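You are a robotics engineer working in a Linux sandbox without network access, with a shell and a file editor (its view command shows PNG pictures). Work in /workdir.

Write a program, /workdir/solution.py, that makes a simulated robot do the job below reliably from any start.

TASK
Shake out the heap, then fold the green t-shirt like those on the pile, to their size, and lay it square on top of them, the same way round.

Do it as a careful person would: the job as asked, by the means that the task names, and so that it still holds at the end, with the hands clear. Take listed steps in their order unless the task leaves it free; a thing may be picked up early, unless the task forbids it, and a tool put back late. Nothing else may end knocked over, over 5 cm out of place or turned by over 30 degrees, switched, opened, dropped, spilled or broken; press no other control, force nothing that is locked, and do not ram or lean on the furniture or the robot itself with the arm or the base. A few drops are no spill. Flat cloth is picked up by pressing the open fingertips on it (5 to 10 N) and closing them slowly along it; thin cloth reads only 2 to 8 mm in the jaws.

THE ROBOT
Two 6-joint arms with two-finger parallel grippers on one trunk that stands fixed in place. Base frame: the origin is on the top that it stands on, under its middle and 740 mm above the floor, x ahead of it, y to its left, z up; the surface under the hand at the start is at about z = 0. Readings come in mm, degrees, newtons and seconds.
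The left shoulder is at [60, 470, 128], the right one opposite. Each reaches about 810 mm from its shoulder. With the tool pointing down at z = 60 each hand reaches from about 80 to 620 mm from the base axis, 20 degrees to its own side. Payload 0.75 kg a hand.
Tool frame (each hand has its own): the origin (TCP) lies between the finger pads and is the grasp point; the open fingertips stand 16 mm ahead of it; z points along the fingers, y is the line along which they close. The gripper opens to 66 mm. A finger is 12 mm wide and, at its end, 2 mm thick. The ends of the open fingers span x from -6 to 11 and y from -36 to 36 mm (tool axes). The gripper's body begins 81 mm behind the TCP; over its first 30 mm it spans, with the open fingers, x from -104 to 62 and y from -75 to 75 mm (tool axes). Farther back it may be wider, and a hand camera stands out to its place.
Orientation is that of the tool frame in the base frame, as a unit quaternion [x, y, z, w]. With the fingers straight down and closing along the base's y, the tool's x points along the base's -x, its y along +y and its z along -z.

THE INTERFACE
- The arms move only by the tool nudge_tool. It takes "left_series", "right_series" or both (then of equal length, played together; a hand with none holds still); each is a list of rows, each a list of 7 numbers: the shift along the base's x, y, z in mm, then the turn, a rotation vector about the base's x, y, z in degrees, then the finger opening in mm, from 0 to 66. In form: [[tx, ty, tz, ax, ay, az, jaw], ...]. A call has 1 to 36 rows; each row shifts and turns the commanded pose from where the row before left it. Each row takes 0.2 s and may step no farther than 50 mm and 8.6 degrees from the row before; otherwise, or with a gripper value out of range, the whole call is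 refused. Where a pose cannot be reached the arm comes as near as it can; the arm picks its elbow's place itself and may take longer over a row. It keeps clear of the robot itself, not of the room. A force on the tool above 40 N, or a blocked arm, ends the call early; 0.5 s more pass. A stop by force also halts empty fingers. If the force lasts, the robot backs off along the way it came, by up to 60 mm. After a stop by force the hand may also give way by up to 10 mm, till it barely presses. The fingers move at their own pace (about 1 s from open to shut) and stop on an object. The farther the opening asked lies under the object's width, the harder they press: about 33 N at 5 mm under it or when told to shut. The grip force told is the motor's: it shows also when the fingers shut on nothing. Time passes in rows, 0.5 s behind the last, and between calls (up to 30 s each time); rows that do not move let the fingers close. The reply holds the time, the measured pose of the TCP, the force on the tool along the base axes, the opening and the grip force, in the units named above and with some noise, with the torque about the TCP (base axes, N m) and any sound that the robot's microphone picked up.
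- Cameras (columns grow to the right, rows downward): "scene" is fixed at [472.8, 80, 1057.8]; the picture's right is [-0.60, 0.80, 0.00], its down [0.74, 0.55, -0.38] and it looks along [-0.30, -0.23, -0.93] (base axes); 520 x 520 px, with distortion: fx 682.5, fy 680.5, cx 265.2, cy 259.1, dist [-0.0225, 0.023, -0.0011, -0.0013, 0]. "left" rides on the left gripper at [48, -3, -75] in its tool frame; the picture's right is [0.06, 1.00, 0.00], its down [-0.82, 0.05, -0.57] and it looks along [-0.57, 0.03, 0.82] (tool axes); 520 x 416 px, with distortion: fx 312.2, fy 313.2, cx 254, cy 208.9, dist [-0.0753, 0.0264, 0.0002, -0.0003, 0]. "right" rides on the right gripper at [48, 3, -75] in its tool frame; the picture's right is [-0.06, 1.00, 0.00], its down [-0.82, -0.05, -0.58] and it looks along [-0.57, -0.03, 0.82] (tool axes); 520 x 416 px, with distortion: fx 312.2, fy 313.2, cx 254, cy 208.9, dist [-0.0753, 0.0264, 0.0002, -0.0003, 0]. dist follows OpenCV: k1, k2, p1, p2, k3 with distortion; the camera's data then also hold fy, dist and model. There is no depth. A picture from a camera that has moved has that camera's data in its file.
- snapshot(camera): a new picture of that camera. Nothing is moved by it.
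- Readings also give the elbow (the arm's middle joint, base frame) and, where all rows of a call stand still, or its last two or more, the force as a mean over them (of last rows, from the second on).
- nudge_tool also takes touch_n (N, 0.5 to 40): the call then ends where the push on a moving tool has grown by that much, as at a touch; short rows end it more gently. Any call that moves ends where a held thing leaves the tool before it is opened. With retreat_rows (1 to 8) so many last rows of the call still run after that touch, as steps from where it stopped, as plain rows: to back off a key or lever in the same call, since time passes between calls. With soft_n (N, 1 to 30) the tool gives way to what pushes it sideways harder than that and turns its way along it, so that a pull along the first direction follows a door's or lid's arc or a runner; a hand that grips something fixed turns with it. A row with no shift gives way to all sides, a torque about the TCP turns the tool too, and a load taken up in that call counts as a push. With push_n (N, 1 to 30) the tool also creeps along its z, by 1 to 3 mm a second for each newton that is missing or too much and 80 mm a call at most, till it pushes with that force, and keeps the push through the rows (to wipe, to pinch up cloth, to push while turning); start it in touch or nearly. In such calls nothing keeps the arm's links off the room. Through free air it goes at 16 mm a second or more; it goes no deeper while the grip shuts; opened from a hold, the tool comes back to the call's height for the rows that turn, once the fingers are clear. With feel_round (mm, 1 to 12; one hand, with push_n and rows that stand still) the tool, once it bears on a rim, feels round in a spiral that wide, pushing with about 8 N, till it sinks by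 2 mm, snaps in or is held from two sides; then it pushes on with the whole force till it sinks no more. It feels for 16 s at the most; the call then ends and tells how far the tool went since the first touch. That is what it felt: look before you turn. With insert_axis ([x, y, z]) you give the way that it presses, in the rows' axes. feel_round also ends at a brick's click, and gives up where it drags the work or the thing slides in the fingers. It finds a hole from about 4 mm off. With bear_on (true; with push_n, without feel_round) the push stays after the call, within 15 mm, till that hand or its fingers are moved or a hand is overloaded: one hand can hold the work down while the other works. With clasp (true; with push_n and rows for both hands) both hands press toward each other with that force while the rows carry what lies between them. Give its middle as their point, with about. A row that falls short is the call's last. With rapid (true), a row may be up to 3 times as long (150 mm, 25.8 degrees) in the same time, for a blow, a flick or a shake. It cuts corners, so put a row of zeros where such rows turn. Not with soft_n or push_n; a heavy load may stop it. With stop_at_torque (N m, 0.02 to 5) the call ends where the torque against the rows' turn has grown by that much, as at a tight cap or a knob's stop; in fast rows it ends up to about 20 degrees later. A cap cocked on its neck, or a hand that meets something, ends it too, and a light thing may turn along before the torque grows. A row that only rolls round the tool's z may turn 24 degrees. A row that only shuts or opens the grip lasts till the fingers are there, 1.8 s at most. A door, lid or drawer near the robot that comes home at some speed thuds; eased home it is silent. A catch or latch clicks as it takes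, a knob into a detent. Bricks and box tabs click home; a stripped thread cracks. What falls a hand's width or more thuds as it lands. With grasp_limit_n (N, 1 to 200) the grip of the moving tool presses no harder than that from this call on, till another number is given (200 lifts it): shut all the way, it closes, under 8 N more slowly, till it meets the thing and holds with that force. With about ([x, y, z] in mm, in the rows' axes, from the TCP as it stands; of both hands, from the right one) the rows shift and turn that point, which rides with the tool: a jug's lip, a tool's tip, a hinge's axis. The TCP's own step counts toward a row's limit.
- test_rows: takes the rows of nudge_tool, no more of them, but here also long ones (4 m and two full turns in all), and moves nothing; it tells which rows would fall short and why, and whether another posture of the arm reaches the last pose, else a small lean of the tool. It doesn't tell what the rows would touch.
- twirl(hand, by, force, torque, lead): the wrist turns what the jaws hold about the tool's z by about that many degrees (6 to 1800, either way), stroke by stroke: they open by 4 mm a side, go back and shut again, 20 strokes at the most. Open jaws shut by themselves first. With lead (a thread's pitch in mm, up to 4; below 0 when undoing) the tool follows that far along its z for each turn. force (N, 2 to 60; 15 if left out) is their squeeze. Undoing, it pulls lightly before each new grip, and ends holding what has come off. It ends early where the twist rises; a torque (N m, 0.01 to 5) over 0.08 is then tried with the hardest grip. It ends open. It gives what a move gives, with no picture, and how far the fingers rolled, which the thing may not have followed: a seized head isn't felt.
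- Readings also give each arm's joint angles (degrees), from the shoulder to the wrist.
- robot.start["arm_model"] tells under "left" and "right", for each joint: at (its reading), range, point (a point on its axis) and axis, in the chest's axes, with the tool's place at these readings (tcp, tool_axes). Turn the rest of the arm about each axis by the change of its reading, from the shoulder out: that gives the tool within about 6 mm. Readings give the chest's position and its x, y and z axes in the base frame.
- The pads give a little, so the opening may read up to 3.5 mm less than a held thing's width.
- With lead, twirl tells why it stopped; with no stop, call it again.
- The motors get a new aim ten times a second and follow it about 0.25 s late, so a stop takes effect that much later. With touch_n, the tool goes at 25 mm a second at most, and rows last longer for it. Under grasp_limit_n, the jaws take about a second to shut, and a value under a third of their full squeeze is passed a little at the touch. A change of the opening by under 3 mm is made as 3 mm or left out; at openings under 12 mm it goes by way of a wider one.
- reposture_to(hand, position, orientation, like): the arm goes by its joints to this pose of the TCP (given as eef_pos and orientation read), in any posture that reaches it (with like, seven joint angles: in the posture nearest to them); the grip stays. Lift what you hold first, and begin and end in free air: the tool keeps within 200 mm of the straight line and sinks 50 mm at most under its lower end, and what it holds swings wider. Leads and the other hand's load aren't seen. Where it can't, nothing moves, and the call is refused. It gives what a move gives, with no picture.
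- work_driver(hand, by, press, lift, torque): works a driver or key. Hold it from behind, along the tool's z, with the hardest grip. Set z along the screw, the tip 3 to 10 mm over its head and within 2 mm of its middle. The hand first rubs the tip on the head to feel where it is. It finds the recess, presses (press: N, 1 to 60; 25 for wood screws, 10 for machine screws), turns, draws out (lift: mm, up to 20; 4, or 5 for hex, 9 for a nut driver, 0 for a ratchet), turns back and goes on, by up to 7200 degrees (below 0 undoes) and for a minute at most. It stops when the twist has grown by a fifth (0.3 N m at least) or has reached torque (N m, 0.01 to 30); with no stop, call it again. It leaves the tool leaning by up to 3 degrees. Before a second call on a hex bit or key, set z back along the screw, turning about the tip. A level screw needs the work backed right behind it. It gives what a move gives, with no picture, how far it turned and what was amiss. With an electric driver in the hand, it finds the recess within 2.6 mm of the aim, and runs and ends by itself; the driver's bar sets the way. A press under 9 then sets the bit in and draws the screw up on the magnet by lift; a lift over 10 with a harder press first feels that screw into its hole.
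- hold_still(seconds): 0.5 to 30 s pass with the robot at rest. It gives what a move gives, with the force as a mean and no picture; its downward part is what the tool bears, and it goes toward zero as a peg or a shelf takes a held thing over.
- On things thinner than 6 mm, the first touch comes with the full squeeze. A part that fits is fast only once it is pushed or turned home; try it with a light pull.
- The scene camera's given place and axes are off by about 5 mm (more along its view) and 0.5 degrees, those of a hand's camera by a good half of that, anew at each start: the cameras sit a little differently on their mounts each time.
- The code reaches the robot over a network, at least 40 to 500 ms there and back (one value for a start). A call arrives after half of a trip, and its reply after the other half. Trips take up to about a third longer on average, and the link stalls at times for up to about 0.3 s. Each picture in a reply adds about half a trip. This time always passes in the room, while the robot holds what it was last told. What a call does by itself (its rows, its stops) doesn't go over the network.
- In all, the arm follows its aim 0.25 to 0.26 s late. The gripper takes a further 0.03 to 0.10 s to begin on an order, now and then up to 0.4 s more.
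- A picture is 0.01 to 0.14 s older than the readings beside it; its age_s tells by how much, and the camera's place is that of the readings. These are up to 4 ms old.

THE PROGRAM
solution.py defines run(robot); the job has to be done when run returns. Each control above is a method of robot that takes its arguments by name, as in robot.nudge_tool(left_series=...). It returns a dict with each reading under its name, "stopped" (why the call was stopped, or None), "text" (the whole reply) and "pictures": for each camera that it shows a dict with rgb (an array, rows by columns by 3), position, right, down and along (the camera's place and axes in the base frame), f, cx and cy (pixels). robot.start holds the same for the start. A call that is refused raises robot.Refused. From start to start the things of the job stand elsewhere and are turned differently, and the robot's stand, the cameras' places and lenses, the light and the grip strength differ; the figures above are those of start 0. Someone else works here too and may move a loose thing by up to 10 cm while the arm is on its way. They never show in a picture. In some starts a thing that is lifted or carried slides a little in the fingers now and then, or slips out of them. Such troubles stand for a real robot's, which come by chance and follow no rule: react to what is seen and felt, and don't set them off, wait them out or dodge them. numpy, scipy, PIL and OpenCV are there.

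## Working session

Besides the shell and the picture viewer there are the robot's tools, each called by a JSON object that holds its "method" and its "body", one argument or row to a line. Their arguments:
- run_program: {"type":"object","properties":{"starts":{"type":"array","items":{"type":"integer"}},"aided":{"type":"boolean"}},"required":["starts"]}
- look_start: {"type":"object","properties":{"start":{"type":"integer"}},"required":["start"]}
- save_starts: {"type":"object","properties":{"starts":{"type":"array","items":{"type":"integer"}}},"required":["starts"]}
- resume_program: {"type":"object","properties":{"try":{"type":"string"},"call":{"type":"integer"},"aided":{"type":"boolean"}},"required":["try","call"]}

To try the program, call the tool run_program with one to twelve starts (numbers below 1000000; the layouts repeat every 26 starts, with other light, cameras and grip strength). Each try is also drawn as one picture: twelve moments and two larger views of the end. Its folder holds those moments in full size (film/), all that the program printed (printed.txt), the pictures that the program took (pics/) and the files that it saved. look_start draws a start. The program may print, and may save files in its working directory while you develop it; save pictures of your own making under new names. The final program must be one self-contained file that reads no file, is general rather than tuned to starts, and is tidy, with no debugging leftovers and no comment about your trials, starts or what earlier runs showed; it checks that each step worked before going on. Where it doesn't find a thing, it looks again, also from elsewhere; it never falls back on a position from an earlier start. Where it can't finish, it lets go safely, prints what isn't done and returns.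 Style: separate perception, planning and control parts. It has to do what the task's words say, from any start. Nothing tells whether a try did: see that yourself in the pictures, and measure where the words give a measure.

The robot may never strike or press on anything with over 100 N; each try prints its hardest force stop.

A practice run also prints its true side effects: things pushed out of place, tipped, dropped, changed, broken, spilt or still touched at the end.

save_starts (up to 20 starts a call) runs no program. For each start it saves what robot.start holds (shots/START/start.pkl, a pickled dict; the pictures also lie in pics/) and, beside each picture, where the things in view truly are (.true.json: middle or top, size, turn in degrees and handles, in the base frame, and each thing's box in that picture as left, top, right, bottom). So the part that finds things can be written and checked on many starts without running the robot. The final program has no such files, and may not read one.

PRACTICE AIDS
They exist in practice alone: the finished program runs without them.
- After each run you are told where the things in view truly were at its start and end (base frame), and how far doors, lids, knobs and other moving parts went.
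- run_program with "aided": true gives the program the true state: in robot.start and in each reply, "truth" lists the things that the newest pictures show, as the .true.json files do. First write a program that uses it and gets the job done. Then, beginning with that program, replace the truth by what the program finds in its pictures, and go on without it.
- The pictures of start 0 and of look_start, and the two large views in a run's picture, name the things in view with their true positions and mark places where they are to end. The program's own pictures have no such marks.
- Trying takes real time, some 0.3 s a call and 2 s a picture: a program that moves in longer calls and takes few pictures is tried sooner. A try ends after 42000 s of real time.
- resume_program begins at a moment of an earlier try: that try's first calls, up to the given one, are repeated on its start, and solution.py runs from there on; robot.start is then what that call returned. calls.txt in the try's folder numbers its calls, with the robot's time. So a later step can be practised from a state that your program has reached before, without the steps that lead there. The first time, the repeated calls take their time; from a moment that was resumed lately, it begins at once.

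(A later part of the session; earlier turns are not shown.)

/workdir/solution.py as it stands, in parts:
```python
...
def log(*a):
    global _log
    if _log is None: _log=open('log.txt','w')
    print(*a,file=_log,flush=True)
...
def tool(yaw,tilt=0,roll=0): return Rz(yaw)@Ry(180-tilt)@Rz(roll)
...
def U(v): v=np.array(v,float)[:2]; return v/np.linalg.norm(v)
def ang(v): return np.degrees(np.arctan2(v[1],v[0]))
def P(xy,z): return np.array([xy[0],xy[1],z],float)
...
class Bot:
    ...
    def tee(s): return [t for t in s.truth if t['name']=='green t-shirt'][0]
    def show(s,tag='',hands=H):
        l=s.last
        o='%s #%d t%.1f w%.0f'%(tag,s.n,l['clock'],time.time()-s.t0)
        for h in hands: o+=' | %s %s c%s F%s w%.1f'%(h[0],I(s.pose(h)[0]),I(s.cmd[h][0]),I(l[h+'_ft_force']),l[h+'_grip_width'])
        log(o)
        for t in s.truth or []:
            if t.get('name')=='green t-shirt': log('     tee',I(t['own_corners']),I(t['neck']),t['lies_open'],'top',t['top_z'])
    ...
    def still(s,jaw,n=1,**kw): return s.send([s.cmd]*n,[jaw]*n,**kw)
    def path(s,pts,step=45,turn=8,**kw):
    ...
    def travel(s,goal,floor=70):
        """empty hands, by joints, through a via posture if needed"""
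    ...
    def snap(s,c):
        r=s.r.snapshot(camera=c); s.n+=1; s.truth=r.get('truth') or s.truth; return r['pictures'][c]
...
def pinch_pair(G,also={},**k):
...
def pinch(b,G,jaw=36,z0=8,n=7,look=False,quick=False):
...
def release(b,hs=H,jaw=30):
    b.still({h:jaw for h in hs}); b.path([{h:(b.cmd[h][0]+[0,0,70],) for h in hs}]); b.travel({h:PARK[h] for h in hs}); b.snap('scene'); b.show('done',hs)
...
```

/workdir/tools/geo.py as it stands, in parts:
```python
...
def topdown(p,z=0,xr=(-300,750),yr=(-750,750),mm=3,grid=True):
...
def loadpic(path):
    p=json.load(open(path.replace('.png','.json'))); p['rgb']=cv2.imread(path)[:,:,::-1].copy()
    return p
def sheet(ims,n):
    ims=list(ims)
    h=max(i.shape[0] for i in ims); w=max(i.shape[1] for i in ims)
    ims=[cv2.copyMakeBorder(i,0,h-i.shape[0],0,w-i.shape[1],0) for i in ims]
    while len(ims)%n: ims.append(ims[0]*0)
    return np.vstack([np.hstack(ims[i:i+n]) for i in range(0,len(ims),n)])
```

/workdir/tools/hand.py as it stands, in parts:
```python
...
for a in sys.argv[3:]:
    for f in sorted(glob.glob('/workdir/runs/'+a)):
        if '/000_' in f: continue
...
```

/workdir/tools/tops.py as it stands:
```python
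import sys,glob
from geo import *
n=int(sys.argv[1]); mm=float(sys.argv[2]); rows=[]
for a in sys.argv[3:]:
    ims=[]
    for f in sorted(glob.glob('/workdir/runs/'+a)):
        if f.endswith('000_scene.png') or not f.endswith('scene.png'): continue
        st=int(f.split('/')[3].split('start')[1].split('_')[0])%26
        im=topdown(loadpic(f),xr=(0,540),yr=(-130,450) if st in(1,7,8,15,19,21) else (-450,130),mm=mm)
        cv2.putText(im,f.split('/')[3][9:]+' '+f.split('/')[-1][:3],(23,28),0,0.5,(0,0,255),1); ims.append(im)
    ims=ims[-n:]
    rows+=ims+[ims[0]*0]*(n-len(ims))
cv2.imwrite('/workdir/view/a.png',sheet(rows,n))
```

View /workdir/view/a.png

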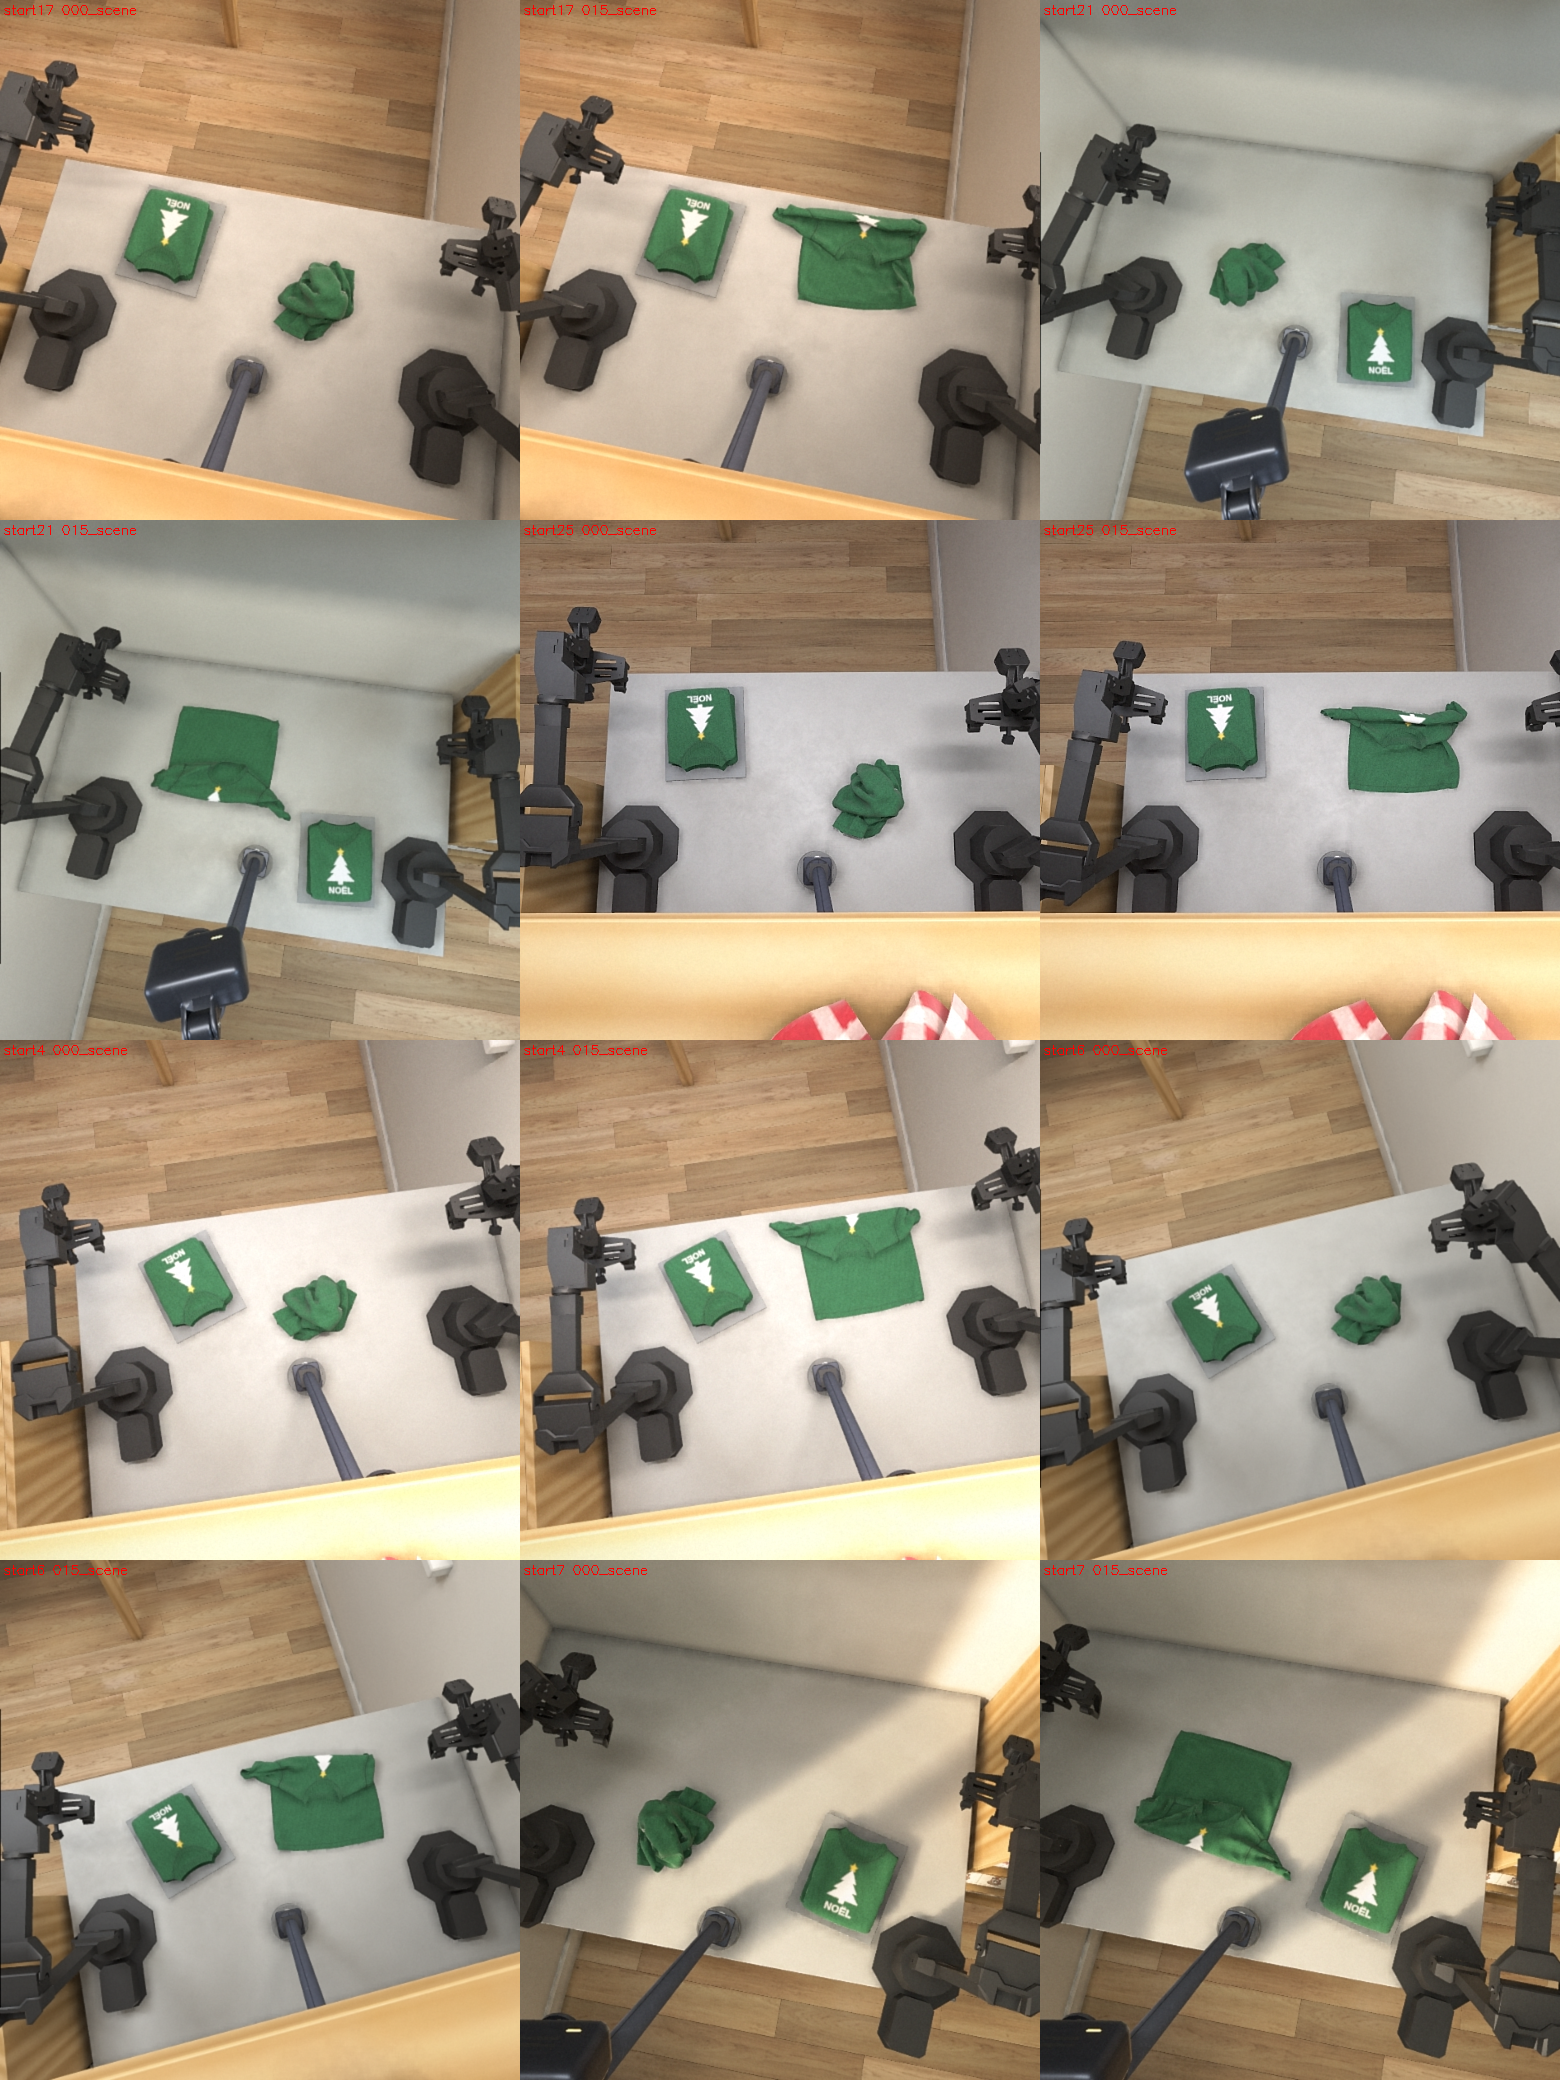

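```bash
cd /workdir/tools && python tops.py 1 0.9 '009_start4/pics/*' && cp ../view/a.png ../view/b.png && python -c "
import cv2,numpy as np
from geo import *
a=cv2.imread('../view/b.png'); b=cv2.resize(cv2.imread('../runs/009_start4/pics/017_right.png'),None,fx=1.44,fy=1.44)
cv2.imwrite('../view/a.png',sheet([a,b],2))"; grep -h tee ../runs/008_start*/log.txt | awk '{print $(NF-2)}' | tr '\n' ' '; python - <<'E'
import json
for s in range(26):
    T={}
    for c in ['scene','left','right']:
        for t in json.load(open(f'/workdir/shots/{s}/pics/000_{c}.true.json'))['things']: T[(t['name'],tuple(t['centre']))]=t
    p=[t for t in T.values() if t['name']=='folded green t-shirt' and t['centre'][2]>30]
    h=[t for t in T.values() if t['name']=='green t-shirt']
    print(s,[ (t['centre'][:2],t['yaw']) for t in p],[t['centre'][:2] for t in h], sorted({k[0] for k in T}-{'green t-shirt','folded green t-shirt','pile board'}))
E
```

```text
0.2 0.2 0.19 0.16 0.17 0.47 0.55 0.55 0.55 0.53 0.19 0.68 0.7 0.7 0.7 0.69 0.58 0.59 0.59 0.59 0.58 0.54 0.55 0.55 0.55 0.55 0.46 0.48 0.48 0.48 0.47 0.44 0.45 0.2 0.2 0.2 0.2 0.2 0.2 0.2 0.2 0.2 0.19 0.15 0.14 0.48 0.56 0.56 0.56 0.53 0.18 0.68 0.7 0.7 0.7 0.69 0.61 0.62 0.62 0.62 0.63 0.55 0.56 0.2 0.2 0.19 0.15 0.15 0.6 0.62 0.63 0.62 0.58 0.16 0.74 0.76 0.76 0.76 0.76 0.66 0.66 0.66 0.66 0.66 0.64 0.65 0.65 0.65 0.64 0.51 0.52 0.52 0.52 0.52 0.52 0.52 0.2 0.2 0.19 0.16 0.15 0.47 0.51 0.52 0.52 0.51 0.19 0.73 0.73 0.73 0.74 0.73 0.67 0.67 0.68 0.68 0.68 0.67 0.68 0.68 0.68 0.67 0.67 0.67 0.67 0.67 0.67 0.64 0.65 0.2 0.2 0.19 0.15 0.16 0.66 0.67 0.67 0.67 0.65 0.62 0.35 0.35 0.35 0.34 0.35 0.35 0.35 0.35 0.35 0.35 0 [([375.0, 288.0], 100.0)] [[253.0, -191.0]] []
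1 [([80.0, -240.0], -100.0)] [[160.0, 97.0]] ['advent wreath leaflet']
2 [([293.0, 265.0], 84.0)] [[137.0, -160.0]] []
3 [([341.0, 308.0], 98.0)] [[308.0, -178.0]] []
4 [([312.0, 275.0], 109.0)] [[176.0, -69.0]] []
5 [([319.0, 275.0], 80.0)] [[268.0, -141.0]] []
6 [([288.0, 268.0], 112.0)] [[230.0, -170.0]] []
7 [([202.0, -261.0], -96.0)] [[193.0, 193.0]] ['advent wreath leaflet']
8 [] [[215.0, 146.0]] []
9 [([329.0, 292.0], 85.0)] [[86.0, -184.0]] []
10 [([346.0, 314.0], 88.0)] [[233.0, -76.0]] []
11 [([329.0, 367.0], 75.0)] [[201.0, -49.0]] []
12 [([347.0, 259.0], 83.0)] [[187.0, -74.0]] []
13 [([306.0, 324.0], 108.0)] [[239.0, -58.0]] []
14 [([329.0, 338.0], 113.0)] [[297.0, -177.0]] []
15 [([167.0, -267.0], -94.0)] [[270.0, 158.0]] ['advent wreath leaflet']
16 [([322.0, 291.0], 105.0)] [[183.0, -42.0]] []
17 [([302.0, 280.0], 87.0)] [[220.0, -133.0]] []
18 [([316.0, 279.0], 106.0)] [[220.0, -56.0]] []
19 [([133.0, -251.0], -91.0)] [[187.0, 160.0]] ['advent wreath leaflet']
20 [([341.0, 348.0], 108.0)] [[199.0, -159.0]] []
21 [([53.0, -236.0], -81.0)] [[171.0, 190.0]] ['advent wreath leaflet']
22 [([408.0, 308.0], 87.0)] [[232.0, -160.0]] []
23 [([278.0, 294.0], 81.0)] [[210.0, -136.0]] []
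24 [([363.0, 242.0], 82.0)] [[128.0, -160.0]] []
25 [([372.0, 315.0], 95.0)] [[190.0, -146.0]] []
```

View /workdir/view/a.png

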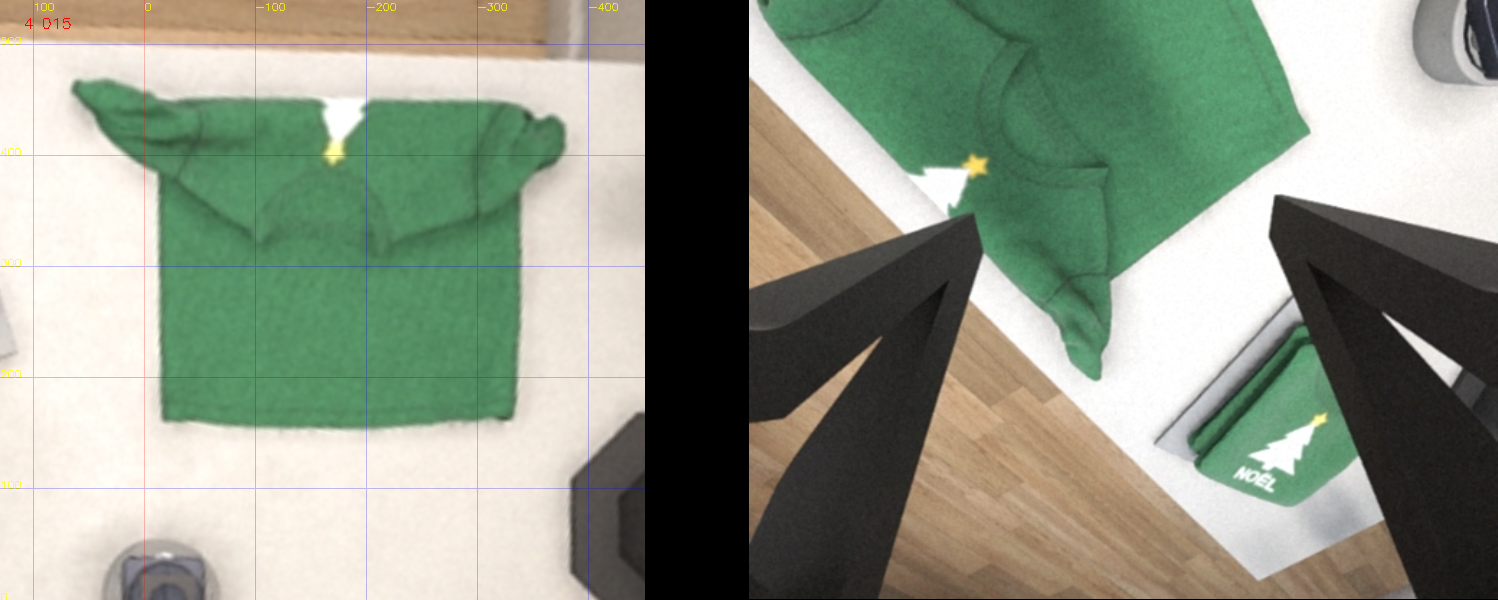

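```bash
cd /workdir && cat > tools/build.py <<'E'
"""build.py lib exp start=variant ... -> solution.py ; VAR(robot) gives the variant"""
import sys,pickle
K={}
for a in sys.argv[3:]:
    s,v=a.split('=',1); st=pickle.load(open(f'/workdir/shots/{s}/start.pkl','rb'))
    K[round(float(st['pictures']['left']['f'])+float(st['pictures']['scene']['f']),1)]=v
assert len(K)==len(sys.argv)-3
src=''.join(open(f'/workdir/exp/{n}.py').read() for n in sys.argv[1].split(',')+sys.argv[2].split(','))
src+=f"\nKEYS={K!r}\ndef VAR(robot):\n    p=robot.start['pictures']; k=p['left']['f']+p['scene']['f']\n    return KEYS[min(KEYS,key=lambda q:abs(q-k))]\n"
open('/workdir/solution.py','w').write(src)
print([int(a.split('=')[0]) for a in sys.argv[3:]])
E
cat > exp/e6.py <<'E'
def laypath(x0,x1,L,z1=14):
    return [(x0,L+25),(x0+(x1-x0)*.15,L-25),(x0+(x1-x0)*.55,L*.42),(x0+(x1-x0)*.85,L*.14+10),(x1,z1)]
yc=-135
def both(x,z,w,t): return {'left':([x,yc+w/2,z],tool(-70,t)),'right':([x,yc-w/2,z],tool(70,t))}
def hang(b):
    t=b.tee(); c=np.array(t['centre']); S=sorted([np.array(p) for p in t['own_corners'][2:]],key=lambda p:-p[1])
    G={}
    for h,p in zip(H,S):
        u=U(c-p); G[h]=(p[:2]+u*10,ang(u))
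    pinch(b,pinch_pair(G),jaw=30)
    b.path([{h:(b.cmd[h][0]+[0,0,120],) for h in H},both(270,370,340,35),both(270,370,400,35)]); b.show('up')
    b.path([both(270,300,390,35),both(270,300,390,35),both(270,380,400,35),both(270,380,400,35)],step=140,turn=25,rapid=True); b.show('shaken')
def s1(b):
    hang(b); b.path([both(x,z,400,25) for x,z in laypath(130,430,290)]); b.show('laid'); release(b)
def lam(b,v):
    hang(b); zc=105 if v=='a' else 125
    b.path([both(430,330,400,25),both(380,260,400,25),both(200,150,400,25),both(130,zc+25,400,25),both(130,zc-10,400,25),both(190,65,400,25),both(255,16,400,25)]); b.show('laid'); release(b)
def top(b,v):
    t=b.tee(); n=np.array(t['neck'][:2]); G={h:(n+[34,s*95],90) for h,s in zip(H,(1,-1))}
    G=pinch_pair(G); jaw=24
    b.travel({h:(P(g,90),R,jaw) for h,(g,R) in G.items()})
    b.path([{h:(P(g,14),R,jaw) for h,(g,R) in G.items()}]); b.show('pre')
    f={'7':7,'2':1.5,'u':3}[v]
    b.still({h:jaw for h in G},5,push_n=f); b.show('press')
    if v=='u':
        b.path([{h:(b.cmd[h][0]+[0,0,5],) for h in H}]); b.show('raised'); b.still({h:0 for h in G})
    else: b.still({h:0 for h in G},push_n=f)
    b.show('shut')
    b.path([{h:(b.cmd[h][0]+[60,0,90],) for h in H},{h:(b.cmd[h][0]+[130,0,100],) for h in H}]); b.show('lift'); b.snap('scene')
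    b.path([both(300,470,200,45)]); b.show('high'); b.snap('scene')
    b.path([both(x,z,200,25) for x,z in laypath(120,470,420)]); b.show('laid'); release(b)
def side(b,where,dz):
    t=b.tee(); C=np.array(t['own_corners'])[:,:2]; n=np.array(t['neck'][:2]); hem=max(C[:2],key=lambda p:p[1]); sl=max(C[2:],key=lambda p:p[1]); c=np.array(t['centre'][:2])
    if where=='end': g=sl+U(n-sl)*14; a=ang(n-sl); L=290; drop=470
    elif where=='mid': g=n+.76*(sl-n); a=0; L=335; drop=430
    else: g=n+.62*(sl-n)+U(hem-g if 0 else c-n)*0; a=0; L=345; drop=400
    pinch(b,pinch_pair({'left':(hem+U(c-hem)*18,ang(c-hem)),'right':(g,a)},wa=.3),jaw=30)
    def st(x,z,w=L,dx=0): return {'left':([x+dx,85,z-dz/2],tool(-60,30)),'right':([x,85-np.sqrt(w*w-dz*dz-dx*dx),z+dz/2],tool(60,30))}
    b.path([{h:(b.cmd[h][0]+[0,0,120],) for h in H},st(260,drop-10,L-30),st(260,drop-10)]); b.show('up')
    b.path([st(260,drop-80),st(260,drop-80),st(260,drop),st(260,drop)],step=140,turn=25,rapid=True); b.show('shaken'); b.snap('scene')
    x1=400+(50 if where=='end' else 15)
    def lay(f,z):
        s=st(70+(x1-70)*f,z); k=1-f
        s['left']=([s['left'][0][0]+k*25-f*(dz+(0)),85,z-k*dz/2],s['left'][1]); s['right']=(s['right'][0][:2]+[z+k*dz/2],s['right'][1]); return s
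    b.path([lay(0,drop),lay(.15,drop*.8),lay(.55,drop*.38),lay(.85,drop*.12+10),lay(1,14)]); b.show('laid'); release(b)
def hemfling(b):
    t=b.tee(); C=np.array(t['own_corners'])[:,:2]; c=np.array(t['centre'][:2]); S=sorted(C[:2],key=lambda p:-p[1])
    pinch(b,pinch_pair({h:(p+U(c-p)*18,ang(c-p)) for h,p in zip(H,S)},wa=.3),jaw=30)
    b.path([{h:(b.cmd[h][0]+[60,0,150],) for h in H},both(380,480,290,45)]); b.show('up')
    F=[both(380,480,290,45),both(260,480,290,45),both(140,450,290,45),both(135,370,290,45),both(210,260,290,40),both(300,150,290,35),both(390,60,290,30),both(440,16,290,25)]
    b.path(F,step=148,turn=25,rapid=True); b.show('laid'); release(b)
def run(robot):
    b=Bot(robot); v=VAR(robot).split(':'); log(v)
    if v[0]=='lam':
        lam(b,v[1])
        if len(v)>2: side(b,v[2],0)
        return
    s1(b)
    if v[0]=='top': top(b,v[1])
    if v[0]=='side': side(b,v[1],float(v[2]))
    if v[0]=='fling': hemfling(b)
E
python tools/build.py lib3 e6 4=top:7 6=top:2 10=top:u 12=side:end:0 16=side:end:70 20=side:end:-40 14=side:mid:0 25=side:mid:40 24=lam:a 5=lam:b 13=fling 11=side:end:40
python tools/fake.py 24 5; TEE='{"own_corners":[[155,-313,11],[155,-3,2],[438,65,5],[391,-357,20]],"neck":[317,-142,6],"centre":[290,-150,5]}' python tools/fake.py 4 10 12 16 20 14 25 13
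```

```text
24 t 26 cpu 0.6 ['pair [-78.  10.   0.] [-66.   5.   0.]']
5 t 22 cpu 0.4 ['pair [-90.  25.   0.] [96. 10.  0.]']
4 t 25 cpu 0.5 ['pair [-126.   10.    0.] [-66.  10.   0.]']
10 t 25 cpu 0.4 ['pair [-126.   10.    0.] [-66.  10.   0.]']
12 t 25 cpu 0.4 ['pair [-126.   10.    0.] [-66.  10.   0.]']
16 t 25 cpu 0.4 ['pair [-126.   10.    0.] [-66.  10.   0.]']
20 t 25 cpu 0.4 ['pair [-126.   10.    0.] [-66.  10.   0.]']
14 t 25 cpu 0.5 ['pair [-126.   10.    0.] [-66.  10.   0.]']
25 t 25 cpu 0.4 ['pair [-126.   10.    0.] [-66.  10.   0.]']
13 t 25 cpu 0.5 ['pair [-126.   10.    0.] [-66.  10.   0.]']Traceback (most recent call last):
  File "/workdir/tools/build.py", line 7, in <module>
    assert len(K)==len(sys.argv)-3
           ^^^^^^^^^^^^^^^^^^^^^^^
AssertionError
```

```bash
cd /workdir && python - <<'E'
import pickle
for s in range(26):
    st=pickle.load(open(f'/workdir/shots/{s}/start.pkl','rb')); p=st['pictures']
    print(s,p['scene']['f'],p['left']['f'],p['right']['f'],[round(v) for v in p['scene']['position']],p['scene']['rgb'].shape)
print(st.keys(),p['scene'].keys())
E
sed -i "s/K\[round(float(st\['pictures'\]\['left'\]\['f'\])+float(st\['pictures'\]\['scene'\]\['f'\]),1)\]=v/p=st['pictures']; K[round(float(p['left']['f']*7+p['scene']['f']+3*p['scene']['position'][0]),1)]=v/; s/k=p\['left'\]\['f'\]+p\['scene'\]\['f'\]/k=p['left']['f']*7+p['scene']['f']+3*p['scene']['position'][0]/" tools/build.py
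python tools/build.py lib3 e6 4=top:7 6=top:2 10=top:u 12=side:end:0 16=side:end:70 20=side:end:-40 14=side:mid:0 25=side:mid:40 24=lam:a 5=lam:b 13=fling 11=side:end:40
python tools/fake.py 24 5; TEE='{"own_corners":[[155,-313,11],[155,-3,2],[438,65,5],[391,-357,20]],"neck":[317,-142,6],"centre":[290,-150,5]}' python tools/fake.py 4 10 12 16 20 14 25 13
```

```text
0 682.5 312.2 312.2 [473, 80, 1058] (520, 520, 3)
1 359.5 312.2 312.2 [51, -40, 1160] (520, 520, 3)
2 399.0 312.2 312.2 [19, 4, 1077] (520, 520, 3)
3 416.8 312.2 312.2 [58, -68, 1122] (520, 520, 3)
4 396.1 312.2 312.2 [68, 88, 1114] (520, 520, 3)
5 682.5 312.2 312.2 [52, -181, 1122] (520, 520, 3)
6 373.7 312.2 312.2 [102, 44, 1076] (520, 520, 3)
7 437.9 312.2 312.2 [46, -153, 1073] (520, 520, 3)
8 465.5 312.2 312.2 [-112, -249, 1017] (520, 520, 3)
9 443.8 312.2 312.2 [33, -38, 1064] (520, 520, 3)
10 541.1 312.2 312.2 [66, 94, 1133] (520, 520, 3)
11 682.5 312.2 312.2 [26, 58, 1235] (520, 520, 3)
12 559.8 312.2 312.2 [114, 73, 1111] (520, 520, 3)
13 581.5 312.2 312.2 [54, -13, 869] (520, 520, 3)
14 569.4 312.2 312.2 [136, 68, 1119] (520, 520, 3)
15 410.1 312.2 312.2 [-136, -30, 1093] (520, 520, 3)
16 470.8 312.2 312.2 [71, 207, 1088] (520, 520, 3)
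17 442.3 312.2 312.2 [30, -50, 1116] (520, 520, 3)
18 363.8 312.2 312.2 [13, -57, 1148] (520, 520, 3)
19 339.8 312.2 312.2 [59, -19, 1160] (520, 520, 3)
20 508.6 312.2 312.2 [123, -212, 936] (520, 520, 3)
21 372.4 312.2 312.2 [-3, -28, 1123] (520, 520, 3)
22 570.9 312.2 312.2 [22, 38, 870] (520, 520, 3)
23 516.5 312.2 312.2 [11, 85, 1483] (520, 520, 3)
24 337.5 312.2 312.2 [126, 42, 1146] (520, 520, 3)
25 405.4 312.2 312.2 [72, 71, 1088] (520, 520, 3)
dict_keys(['stopped', 'text', 'clock', 'left_eef_pos', 'left_orientation', 'left_ft_force', 'left_ft_torque', 'left_grip_width', 'left_finger_force', 'left_joint angles', 'left_elbow', 'right_eef_pos', 'right_orientation', 'right_ft_force', 'right_ft_torque', 'right_grip_width', 'right_finger_force', 'right_joint angles', 'right_elbow', 'chest position', 'chest axes', 'pictures', 'arm_model']) dict_keys(['position', 'right', 'down', 'along', 'f', 'cx', 'cy', 'fy', 'dist', 'model', 'age_s', 'rgb'])
[4, 6, 10, 12, 16, 20, 14, 25, 24, 5, 13, 11]
24 t 22 cpu 0.5 ['pair [-78.  10.   0.] [-66.   5.   0.]']
5 t 19 cpu 0.4 ['pair [-90.  25.   0.] [96. 10.  0.]']
4 t 40 cpu 0.8 ['pair [-126.   10.    0.] [-66.  10.   0.]', 'pair [-90.  25.   0.] [90. 10.  0.]']
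10 t 41 cpu 0.8 ['pair [-126.   10.    0.] [-66.  10.   0.]', 'pair [-90.  25.   0.] [90. 10.  0.]']
12 t 40 cpu 0.8 ['pair [-126.   10.    0.] [-66.  10.   0.]', 'pair [-48.  10.   0.] [60. 20.  0.]']
16 t 40 cpu 0.7 ['pair [-126.   10.    0.] [-66.  10.   0.]', 'pair [-48.  10.   0.] [60. 20.  0.]']
20 t 40 cpu 0.7 ['pair [-126.   10.    0.] [-66.  10.   0.]', 'pair [-48.  10.   0.] [60. 20.  0.]']
14 t 42 cpu 0.8 ['pair [-126.   10.    0.] [-66.  10.   0.]', 'pair [-48.  10.   0.] [ 0. 15.  0.]']
25 t 40 cpu 0.8 ['pair [-126.   10.    0.] [-66.  10.   0.]', 'pair [-48.  10.   0.] [ 0. 15.  0.]']
13 t 36 cpu 0.7 ['pair [-126.   10.    0.] [-66.  10.   0.]', 'pair [-48.  10.   0.] [ 54. -10.   0.]']
```

{"method": "run_program", "body": {
  "starts": [4,6,10,12,16,20,14,25,24,5,13,11],
  "aided": true
}}

```text
start 4: the program ran to its end; ended at 51 s after 24 calls; force stops 0; side effects: none; picture: runs/010_start4/film.png
truly, at the start (base frame, mm): green t-shirt middle [176.0, -69.0, 32.0], its own corners (two of the hem, then the upper outer ends) [[249.0, -99.0, 1.0], [181.0, -75.0, 1.0], [175.0, 42.0, 1.0], [192.0, -162.0, 1.0]], the middle of its top edge [111.0, -11.0, 5.0], 20% lying open; folded green t-shirt middle [312.0, 275.0, 39.0], turned 109.0 degrees; folded green t-shirt middle [303.0, 267.0, 18.0], turned 106.0 degrees; pile board middle [308.0, 269.0, 4.0], turned 107.0 degrees
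truly, at the end (base frame, mm): green t-shirt middle [306.0, -145.0, 11.0], its own corners (two of the hem, then the upper outer ends) [[138.0, -287.0, 3.0], [109.0, -37.0, 2.0], [370.0, 8.0, 2.0], [325.0, -284.0, 1.0]], the middle of its top edge [469.0, -140.0, 6.0], 68% lying open; folded green t-shirt middle [312.0, 275.0, 39.0], turned 109.0 degrees; folded green t-shirt middle [303.0, 267.0, 18.0], turned 106.0 degrees; pile board middle [308.0, 269.0, 4.0], turned 107.0 degrees

start 6: the program ran to its end; ended at 57 s after 24 calls; force stops 0; side effects: none; picture: runs/010_start6/film.png
truly, at the start (base frame, mm): green t-shirt middle [230.0, -170.0, 32.0], its own corners (two of the hem, then the upper outer ends) [[309.0, -176.0, 1.0], [237.0, -175.0, 1.0], [195.0, -66.0, 1.0], [274.0, -254.0, 1.0]], the middle of its top edge [150.0, -136.0, 5.0], 21% lying open; folded green t-shirt middle [288.0, 268.0, 39.0], turned 112.0 degrees; folded green t-shirt middle [280.0, 257.0, 18.0], turned 109.0 degrees; pile board middle [285.0, 261.0, 4.0], turned 110.0 degrees
truly, at the end (base frame, mm): green t-shirt middle [346.0, -176.0, 12.0], its own corners (two of the hem, then the upper outer ends) [[176.0, -303.0, 11.0], [203.0, -103.0, 4.0], [360.0, 26.0, 14.0], [341.0, -293.0, 17.0]], the middle of its top edge [428.0, -131.0, 10.0], 54% lying open; folded green t-shirt middle [288.0, 268.0, 39.0], turned 112.0 degrees; folded green t-shirt middle [280.0, 257.0, 18.0], turned 109.0 degrees; pile board middle [285.0, 261.0, 4.0], turned 110.0 degrees

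start 10: the program ran to its end; ended at 48 s after 25 calls; force stops 0; side effects: none; picture: runs/010_start10/film.png
truly, at the start (base frame, mm): green t-shirt middle [233.0, -76.0, 32.0], its own corners (two of the hem, then the upper outer ends) [[312.0, -89.0, 1.0], [239.0, -81.0, 1.0], [207.0, 31.0, 1.0], [270.0, -163.0, 1.0]], the middle of its top edge [157.0, -36.0, 5.0], 20% lying open; folded green t-shirt middle [346.0, 314.0, 39.0], turned 88.0 degrees; folded green t-shirt middle [334.0, 309.0, 18.0], turned 85.0 degrees; pile board middle [341.0, 309.0, 4.0], turned 87.0 degrees
truly, at the end (base frame, mm): green t-shirt middle [265.0, -38.0, 15.0], its own corners (two of the hem, then the upper outer ends) [[234.0, -62.0, 1.0], [95.0, -16.0, 19.0], [387.0, 8.0, 7.0], [221.0, -89.0, 13.0]], the middle of its top edge [397.0, -105.0, 12.0], 35% lying open; folded green t-shirt middle [346.0, 314.0, 39.0], turned 88.0 degrees; folded green t-shirt middle [334.0, 309.0, 18.0], turned 85.0 degrees; pile board middle [341.0, 309.0, 4.0], turned 87.0 degrees

start 12: the program ran to its end; ended at 59 s after 23 calls; force stops 0; side effects: none; picture: runs/010_start12/film.png
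truly, at the start (base frame, mm): green t-shirt middle [187.0, -74.0, 32.0], its own corners (two of the hem, then the upper outer ends) [[266.0, -73.0, 1.0], [193.0, -78.0, 1.0], [142.0, 27.0, 1.0], [238.0, -153.0, 1.0]], the middle of its top edge [104.0, -48.0, 5.0], 21% lying open; folded green t-shirt middle [347.0, 259.0, 39.0], turned 83.0 degrees; folded green t-shirt middle [337.0, 263.0, 18.0], turned 80.0 degrees; pile board middle [341.0, 255.0, 4.0], turned 82.0 degrees
truly, at the end (base frame, mm): green t-shirt middle [254.0, -85.0, 6.0], its own corners (two of the hem, then the upper outer ends) [[220.0, 135.0, 2.0], [438.0, 96.0, 8.0], [442.0, -185.0, 15.0], [76.0, -111.0, 1.0]], the middle of its top edge [210.0, -269.0, 2.0], 87% lying open; folded green t-shirt middle [347.0, 259.0, 39.0], turned 83.0 degrees; folded green t-shirt middle [337.0, 263.0, 18.0], turned 80.0 degrees; pile board middle [341.0, 255.0, 4.0], turned 82.0 degrees

start 16: the program ran to its end; ended at 52 s after 23 calls; force stops 0; side effects: none; picture: runs/010_start16/film.png
truly, at the start (base frame, mm): green t-shirt middle [183.0, -42.0, 32.0], its own corners (two of the hem, then the upper outer ends) [[262.0, -52.0, 1.0], [189.0, -47.0, 1.0], [152.0, 63.0, 1.0], [224.0, -128.0, 1.0]], the middle of its top edge [105.0, -5.0, 5.0], 21% lying open; folded green t-shirt middle [322.0, 291.0, 39.0], turned 105.0 degrees; folded green t-shirt middle [312.0, 280.0, 18.0], turned 102.0 degrees; pile board middle [318.0, 285.0, 4.0], turned 103.0 degrees
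truly, at the end (base frame, mm): green t-shirt middle [279.0, -129.0, 11.0], its own corners (two of the hem, then the upper outer ends) [[182.0, 57.0, 2.0], [365.0, 89.0, 2.0], [445.0, -172.0, 17.0], [149.0, -250.0, 8.0]], the middle of its top edge [242.0, -159.0, 31.0], 56% lying open; folded green t-shirt middle [322.0, 291.0, 39.0], turned 105.0 degrees; folded green t-shirt middle [312.0, 280.0, 18.0], turned 102.0 degrees; pile board middle [318.0, 285.0, 4.0], turned 103.0 degrees

start 20: the program ran to its end; ended at 50 s after 23 calls; force stops 0; side effects: none; picture: runs/010_start20/film.png
truly, at the start (base frame, mm): green t-shirt middle [199.0, -159.0, 32.0], its own corners (two of the hem, then the upper outer ends) [[278.0, -156.0, 1.0], [206.0, -163.0, 1.0], [152.0, -60.0, 1.0], [252.0, -237.0, 1.0]], the middle of its top edge [116.0, -135.0, 5.0], 21% lying open; folded green t-shirt middle [341.0, 348.0, 39.0], turned 108.0 degrees; folded green t-shirt middle [332.0, 335.0, 18.0], turned 105.0 degrees; pile board middle [337.0, 342.0, 4.0], turned 107.0 degrees
truly, at the end (base frame, mm): green t-shirt middle [275.0, -67.0, 6.0], its own corners (two of the hem, then the upper outer ends) [[218.0, 145.0, 2.0], [484.0, 103.0, 5.0], [445.0, -188.0, 22.0], [49.0, -64.0, 1.0]], the middle of its top edge [205.0, -233.0, 2.0], 85% lying open; folded green t-shirt middle [341.0, 348.0, 39.0], turned 108.0 degrees; folded green t-shirt middle [332.0, 335.0, 18.0], turned 105.0 degrees; pile board middle [337.0, 342.0, 4.0], turned 107.0 degrees

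start 14: the program ran to its end; ended at 58 s after 23 calls; force stops 0; side effects: none; picture: runs/010_start14/film.png
truly, at the start (base frame, mm): green t-shirt middle [297.0, -177.0, 32.0], its own corners (two of the hem, then the upper outer ends) [[371.0, -205.0, 1.0], [302.0, -183.0, 1.0], [292.0, -67.0, 1.0], [316.0, -270.0, 1.0]], the middle of its top edge [230.0, -122.0, 5.0], 21% lying open; folded green t-shirt middle [329.0, 338.0, 39.0], turned 113.0 degrees; folded green t-shirt middle [322.0, 331.0, 18.0], turned 111.0 degrees; pile board middle [326.0, 332.0, 4.0], turned 112.0 degrees
truly, at the end (base frame, mm): green t-shirt middle [261.0, -118.0, 7.0], its own corners (two of the hem, then the upper outer ends) [[139.0, 100.0, 2.0], [402.0, 101.0, 2.0], [420.0, -188.0, 3.0], [61.0, -222.0, 7.0]], the middle of its top edge [265.0, -311.0, 2.0], 81% lying open; folded green t-shirt middle [329.0, 338.0, 39.0], turned 113.0 degrees; folded green t-shirt middle [322.0, 331.0, 18.0], turned 111.0 degrees; pile board middle [326.0, 332.0, 4.0], turned 112.0 degrees

start 25: the program ran to its end; ended at 52 s after 23 calls; force stops 0; side effects: none; picture: runs/010_start25/film.png
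truly, at the start (base frame, mm): green t-shirt middle [190.0, -146.0, 32.0], its own corners (two of the hem, then the upper outer ends) [[266.0, -122.0, 1.0], [198.0, -147.0, 1.0], [119.0, -62.0, 1.0], [262.0, -207.0, 1.0]], the middle of its top edge [103.0, -144.0, 5.0], 21% lying open; folded green t-shirt middle [372.0, 315.0, 39.0], turned 95.0 degrees; folded green t-shirt middle [360.0, 308.0, 18.0], turned 92.0 degrees; pile board middle [367.0, 310.0, 4.0], turned 94.0 degrees
truly, at the end (base frame, mm): green t-shirt middle [173.0, 68.0, 20.0], its own corners (two of the hem, then the upper outer ends) [[123.0, 137.0, 31.0], [328.0, 107.0, 14.0], [170.0, 72.0, 16.0], [151.0, 53.0, 1.0]], the middle of its top edge [206.0, 95.0, 11.0], 26% lying open; folded green t-shirt middle [372.0, 315.0, 39.0], turned 95.0 degrees; folded green t-shirt middle [360.0, 308.0, 18.0], turned 92.0 degrees; pile board middle [367.0, 310.0, 4.0], turned 94.0 degrees

start 24: the program ran to its end; ended at 30 s after 11 calls; force stops 0; side effects: none; picture: runs/010_start24/film.png
truly, at the start (base frame, mm): green t-shirt middle [128.0, -160.0, 32.0], its own corners (two of the hem, then the upper outer ends) [[206.0, -174.0, 1.0], [133.0, -165.0, 1.0], [102.0, -53.0, 1.0], [164.0, -247.0, 1.0]], the middle of its top edge [51.0, -119.0, 5.0], 21% lying open; folded green t-shirt middle [363.0, 242.0, 39.0], turned 82.0 degrees; folded green t-shirt middle [353.0, 241.0, 18.0], turned 80.0 degrees; pile board middle [357.0, 238.0, 4.0], turned 81.0 degrees
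truly, at the end (base frame, mm): green t-shirt middle [232.0, -168.0, 11.0], its own corners (two of the hem, then the upper outer ends) [[343.0, -318.0, 2.0], [341.0, -16.0, 15.0], [221.0, 42.0, 1.0], [171.0, -337.0, 4.0]], the middle of its top edge [140.0, -148.0, 5.0], 45% lying open; folded green t-shirt middle [363.0, 242.0, 39.0], turned 82.0 degrees; folded green t-shirt middle [353.0, 241.0, 18.0], turned 80.0 degrees; pile board middle [357.0, 238.0, 4.0], turned 81.0 degrees

start 5: the program ran to its end; ended at 27 s after 11 calls; force stops 0; side effects: none; picture: runs/010_start5/film.png
truly, at the start (base frame, mm): green t-shirt middle [268.0, -141.0, 32.0], its own corners (two of the hem, then the upper outer ends) [[340.0, -175.0, 1.0], [272.0, -148.0, 1.0], [271.0, -31.0, 1.0], [279.0, -235.0, 1.0]], the middle of its top edge [205.0, -82.0, 5.0], 20% lying open; folded green t-shirt middle [319.0, 275.0, 39.0], turned 80.0 degrees; folded green t-shirt middle [309.0, 278.0, 18.0], turned 77.0 degrees; pile board middle [313.0, 271.0, 4.0], turned 78.0 degrees
truly, at the end (base frame, mm): green t-shirt middle [290.0, 40.0, 20.0], its own corners (two of the hem, then the upper outer ends) [[298.0, -113.0, 3.0], [383.0, 75.0, 2.0], [236.0, 72.0, 27.0], [218.0, 3.0, 1.0]], the middle of its top edge [321.0, 136.0, 19.0], 28% lying open; folded green t-shirt middle [319.0, 275.0, 39.0], turned 80.0 degrees; folded green t-shirt middle [309.0, 278.0, 18.0], turned 77.0 degrees; pile board middle [313.0, 271.0, 4.0], turned 78.0 degrees

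start 13: the program ran to its end; ended at 45 s after 21 calls; force stops 0; side effects: none; picture: runs/010_start13/film.png
truly, at the start (base frame, mm): green t-shirt middle [239.0, -58.0, 32.0], its own corners (two of the hem, then the upper outer ends) [[317.0, -67.0, 1.0], [245.0, -63.0, 1.0], [206.0, 47.0, 1.0], [280.0, -143.0, 1.0]], the middle of its top edge [160.0, -22.0, 5.0], 21% lying open; folded green t-shirt middle [306.0, 324.0, 39.0], turned 108.0 degrees; folded green t-shirt middle [297.0, 311.0, 18.0], turned 106.0 degrees; pile board middle [302.0, 318.0, 4.0], turned 107.0 degrees
truly, at the end (base frame, mm): green t-shirt middle [255.0, -133.0, 9.0], its own corners (two of the hem, then the upper outer ends) [[409.0, -292.0, 21.0], [438.0, 19.0, 24.0], [118.0, 5.0, 7.0], [146.0, -296.0, 18.0]], the middle of its top edge [218.0, -142.0, 2.0], 68% lying open; folded green t-shirt middle [306.0, 324.0, 39.0], turned 108.0 degrees; folded green t-shirt middle [297.0, 311.0, 18.0], turned 106.0 degrees; pile board middle [302.0, 318.0, 4.0], turned 107.0 degrees

start 11: the program ran to its end; ended at 57 s after 23 calls; force stops 0; side effects: none; picture: runs/010_start11/film.png
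truly, at the start (base frame, mm): green t-shirt middle [201.0, -49.0, 32.0], its own corners (two of the hem, then the upper outer ends) [[278.0, -31.0, 1.0], [208.0, -51.0, 1.0], [136.0, 40.0, 1.0], [268.0, -116.0, 1.0]], the middle of its top edge [114.0, -40.0, 5.0], 20% lying open; folded green t-shirt middle [329.0, 367.0, 39.0], turned 75.0 degrees; folded green t-shirt middle [320.0, 366.0, 18.0], turned 73.0 degrees; pile board middle [323.0, 364.0, 4.0], turned 74.0 degrees
truly, at the end (base frame, mm): green t-shirt middle [193.0, 65.0, 20.0], its own corners (two of the hem, then the upper outer ends) [[165.0, 150.0, 2.0], [403.0, 98.0, 4.0], [177.0, 150.0, 1.0], [201.0, -63.0, 5.0]], the middle of its top edge [129.0, 113.0, 2.0], 32% lying open; folded green t-shirt middle [329.0, 367.0, 39.0], turned 75.0 degrees; folded green t-shirt middle [320.0, 366.0, 18.0], turned 73.0 degrees; pile board middle [323.0, 364.0, 4.0], turned 74.0 degrees
```

```bash
cd /workdir && cat > tools/ends.py <<'E'
"""ends.py N mm run [k]: the last k scene pictures of each try of a run, rectified"""
import sys,glob
from geo import *
n=int(sys.argv[1]); mm=float(sys.argv[2]); k=int(sys.argv[4]) if len(sys.argv)>4 else 1; ims=[]
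for d in sorted(glob.glob('/workdir/runs/'+sys.argv[3]+'*')):
    st=int(d.split('start')[1].split('_')[0])
    fs=[f for f in sorted(glob.glob(d+'/pics/*scene.png')) if '/000_' not in f][-k:]
    try: v=open(d+'/log.txt').readline().strip().replace("'","")[:26]
    except: v=''
    for f in fs:
        im=topdown(loadpic(f),xr=(-20,540),yr=(-200,430) if st%26 in(1,7,8,15,19,21) else (-430,200),mm=mm)
        cv2.putText(im,'%d %s %s'%(st,f.split('/')[-1][:3],v),(23,28),0,0.5,(0,0,255),1); ims.append(im)
    ims+=[np.zeros((9,9,3),np.uint8)]*(k-len(fs))
cv2.imwrite('/workdir/view/a.png',sheet(ims,n))
E
cd tools; python ends.py 4 1.7 010; grep -H '!' ../runs/010*/log.txt | cut -c 9-200
```

```text
010_start10/log.txt:     ! the right upper arm leant on something, up to 7 N
010_start25/log.txt:     ! stopped in row 13 (right hand): the held thing left the tool; the commanded pose is now the measured one
```

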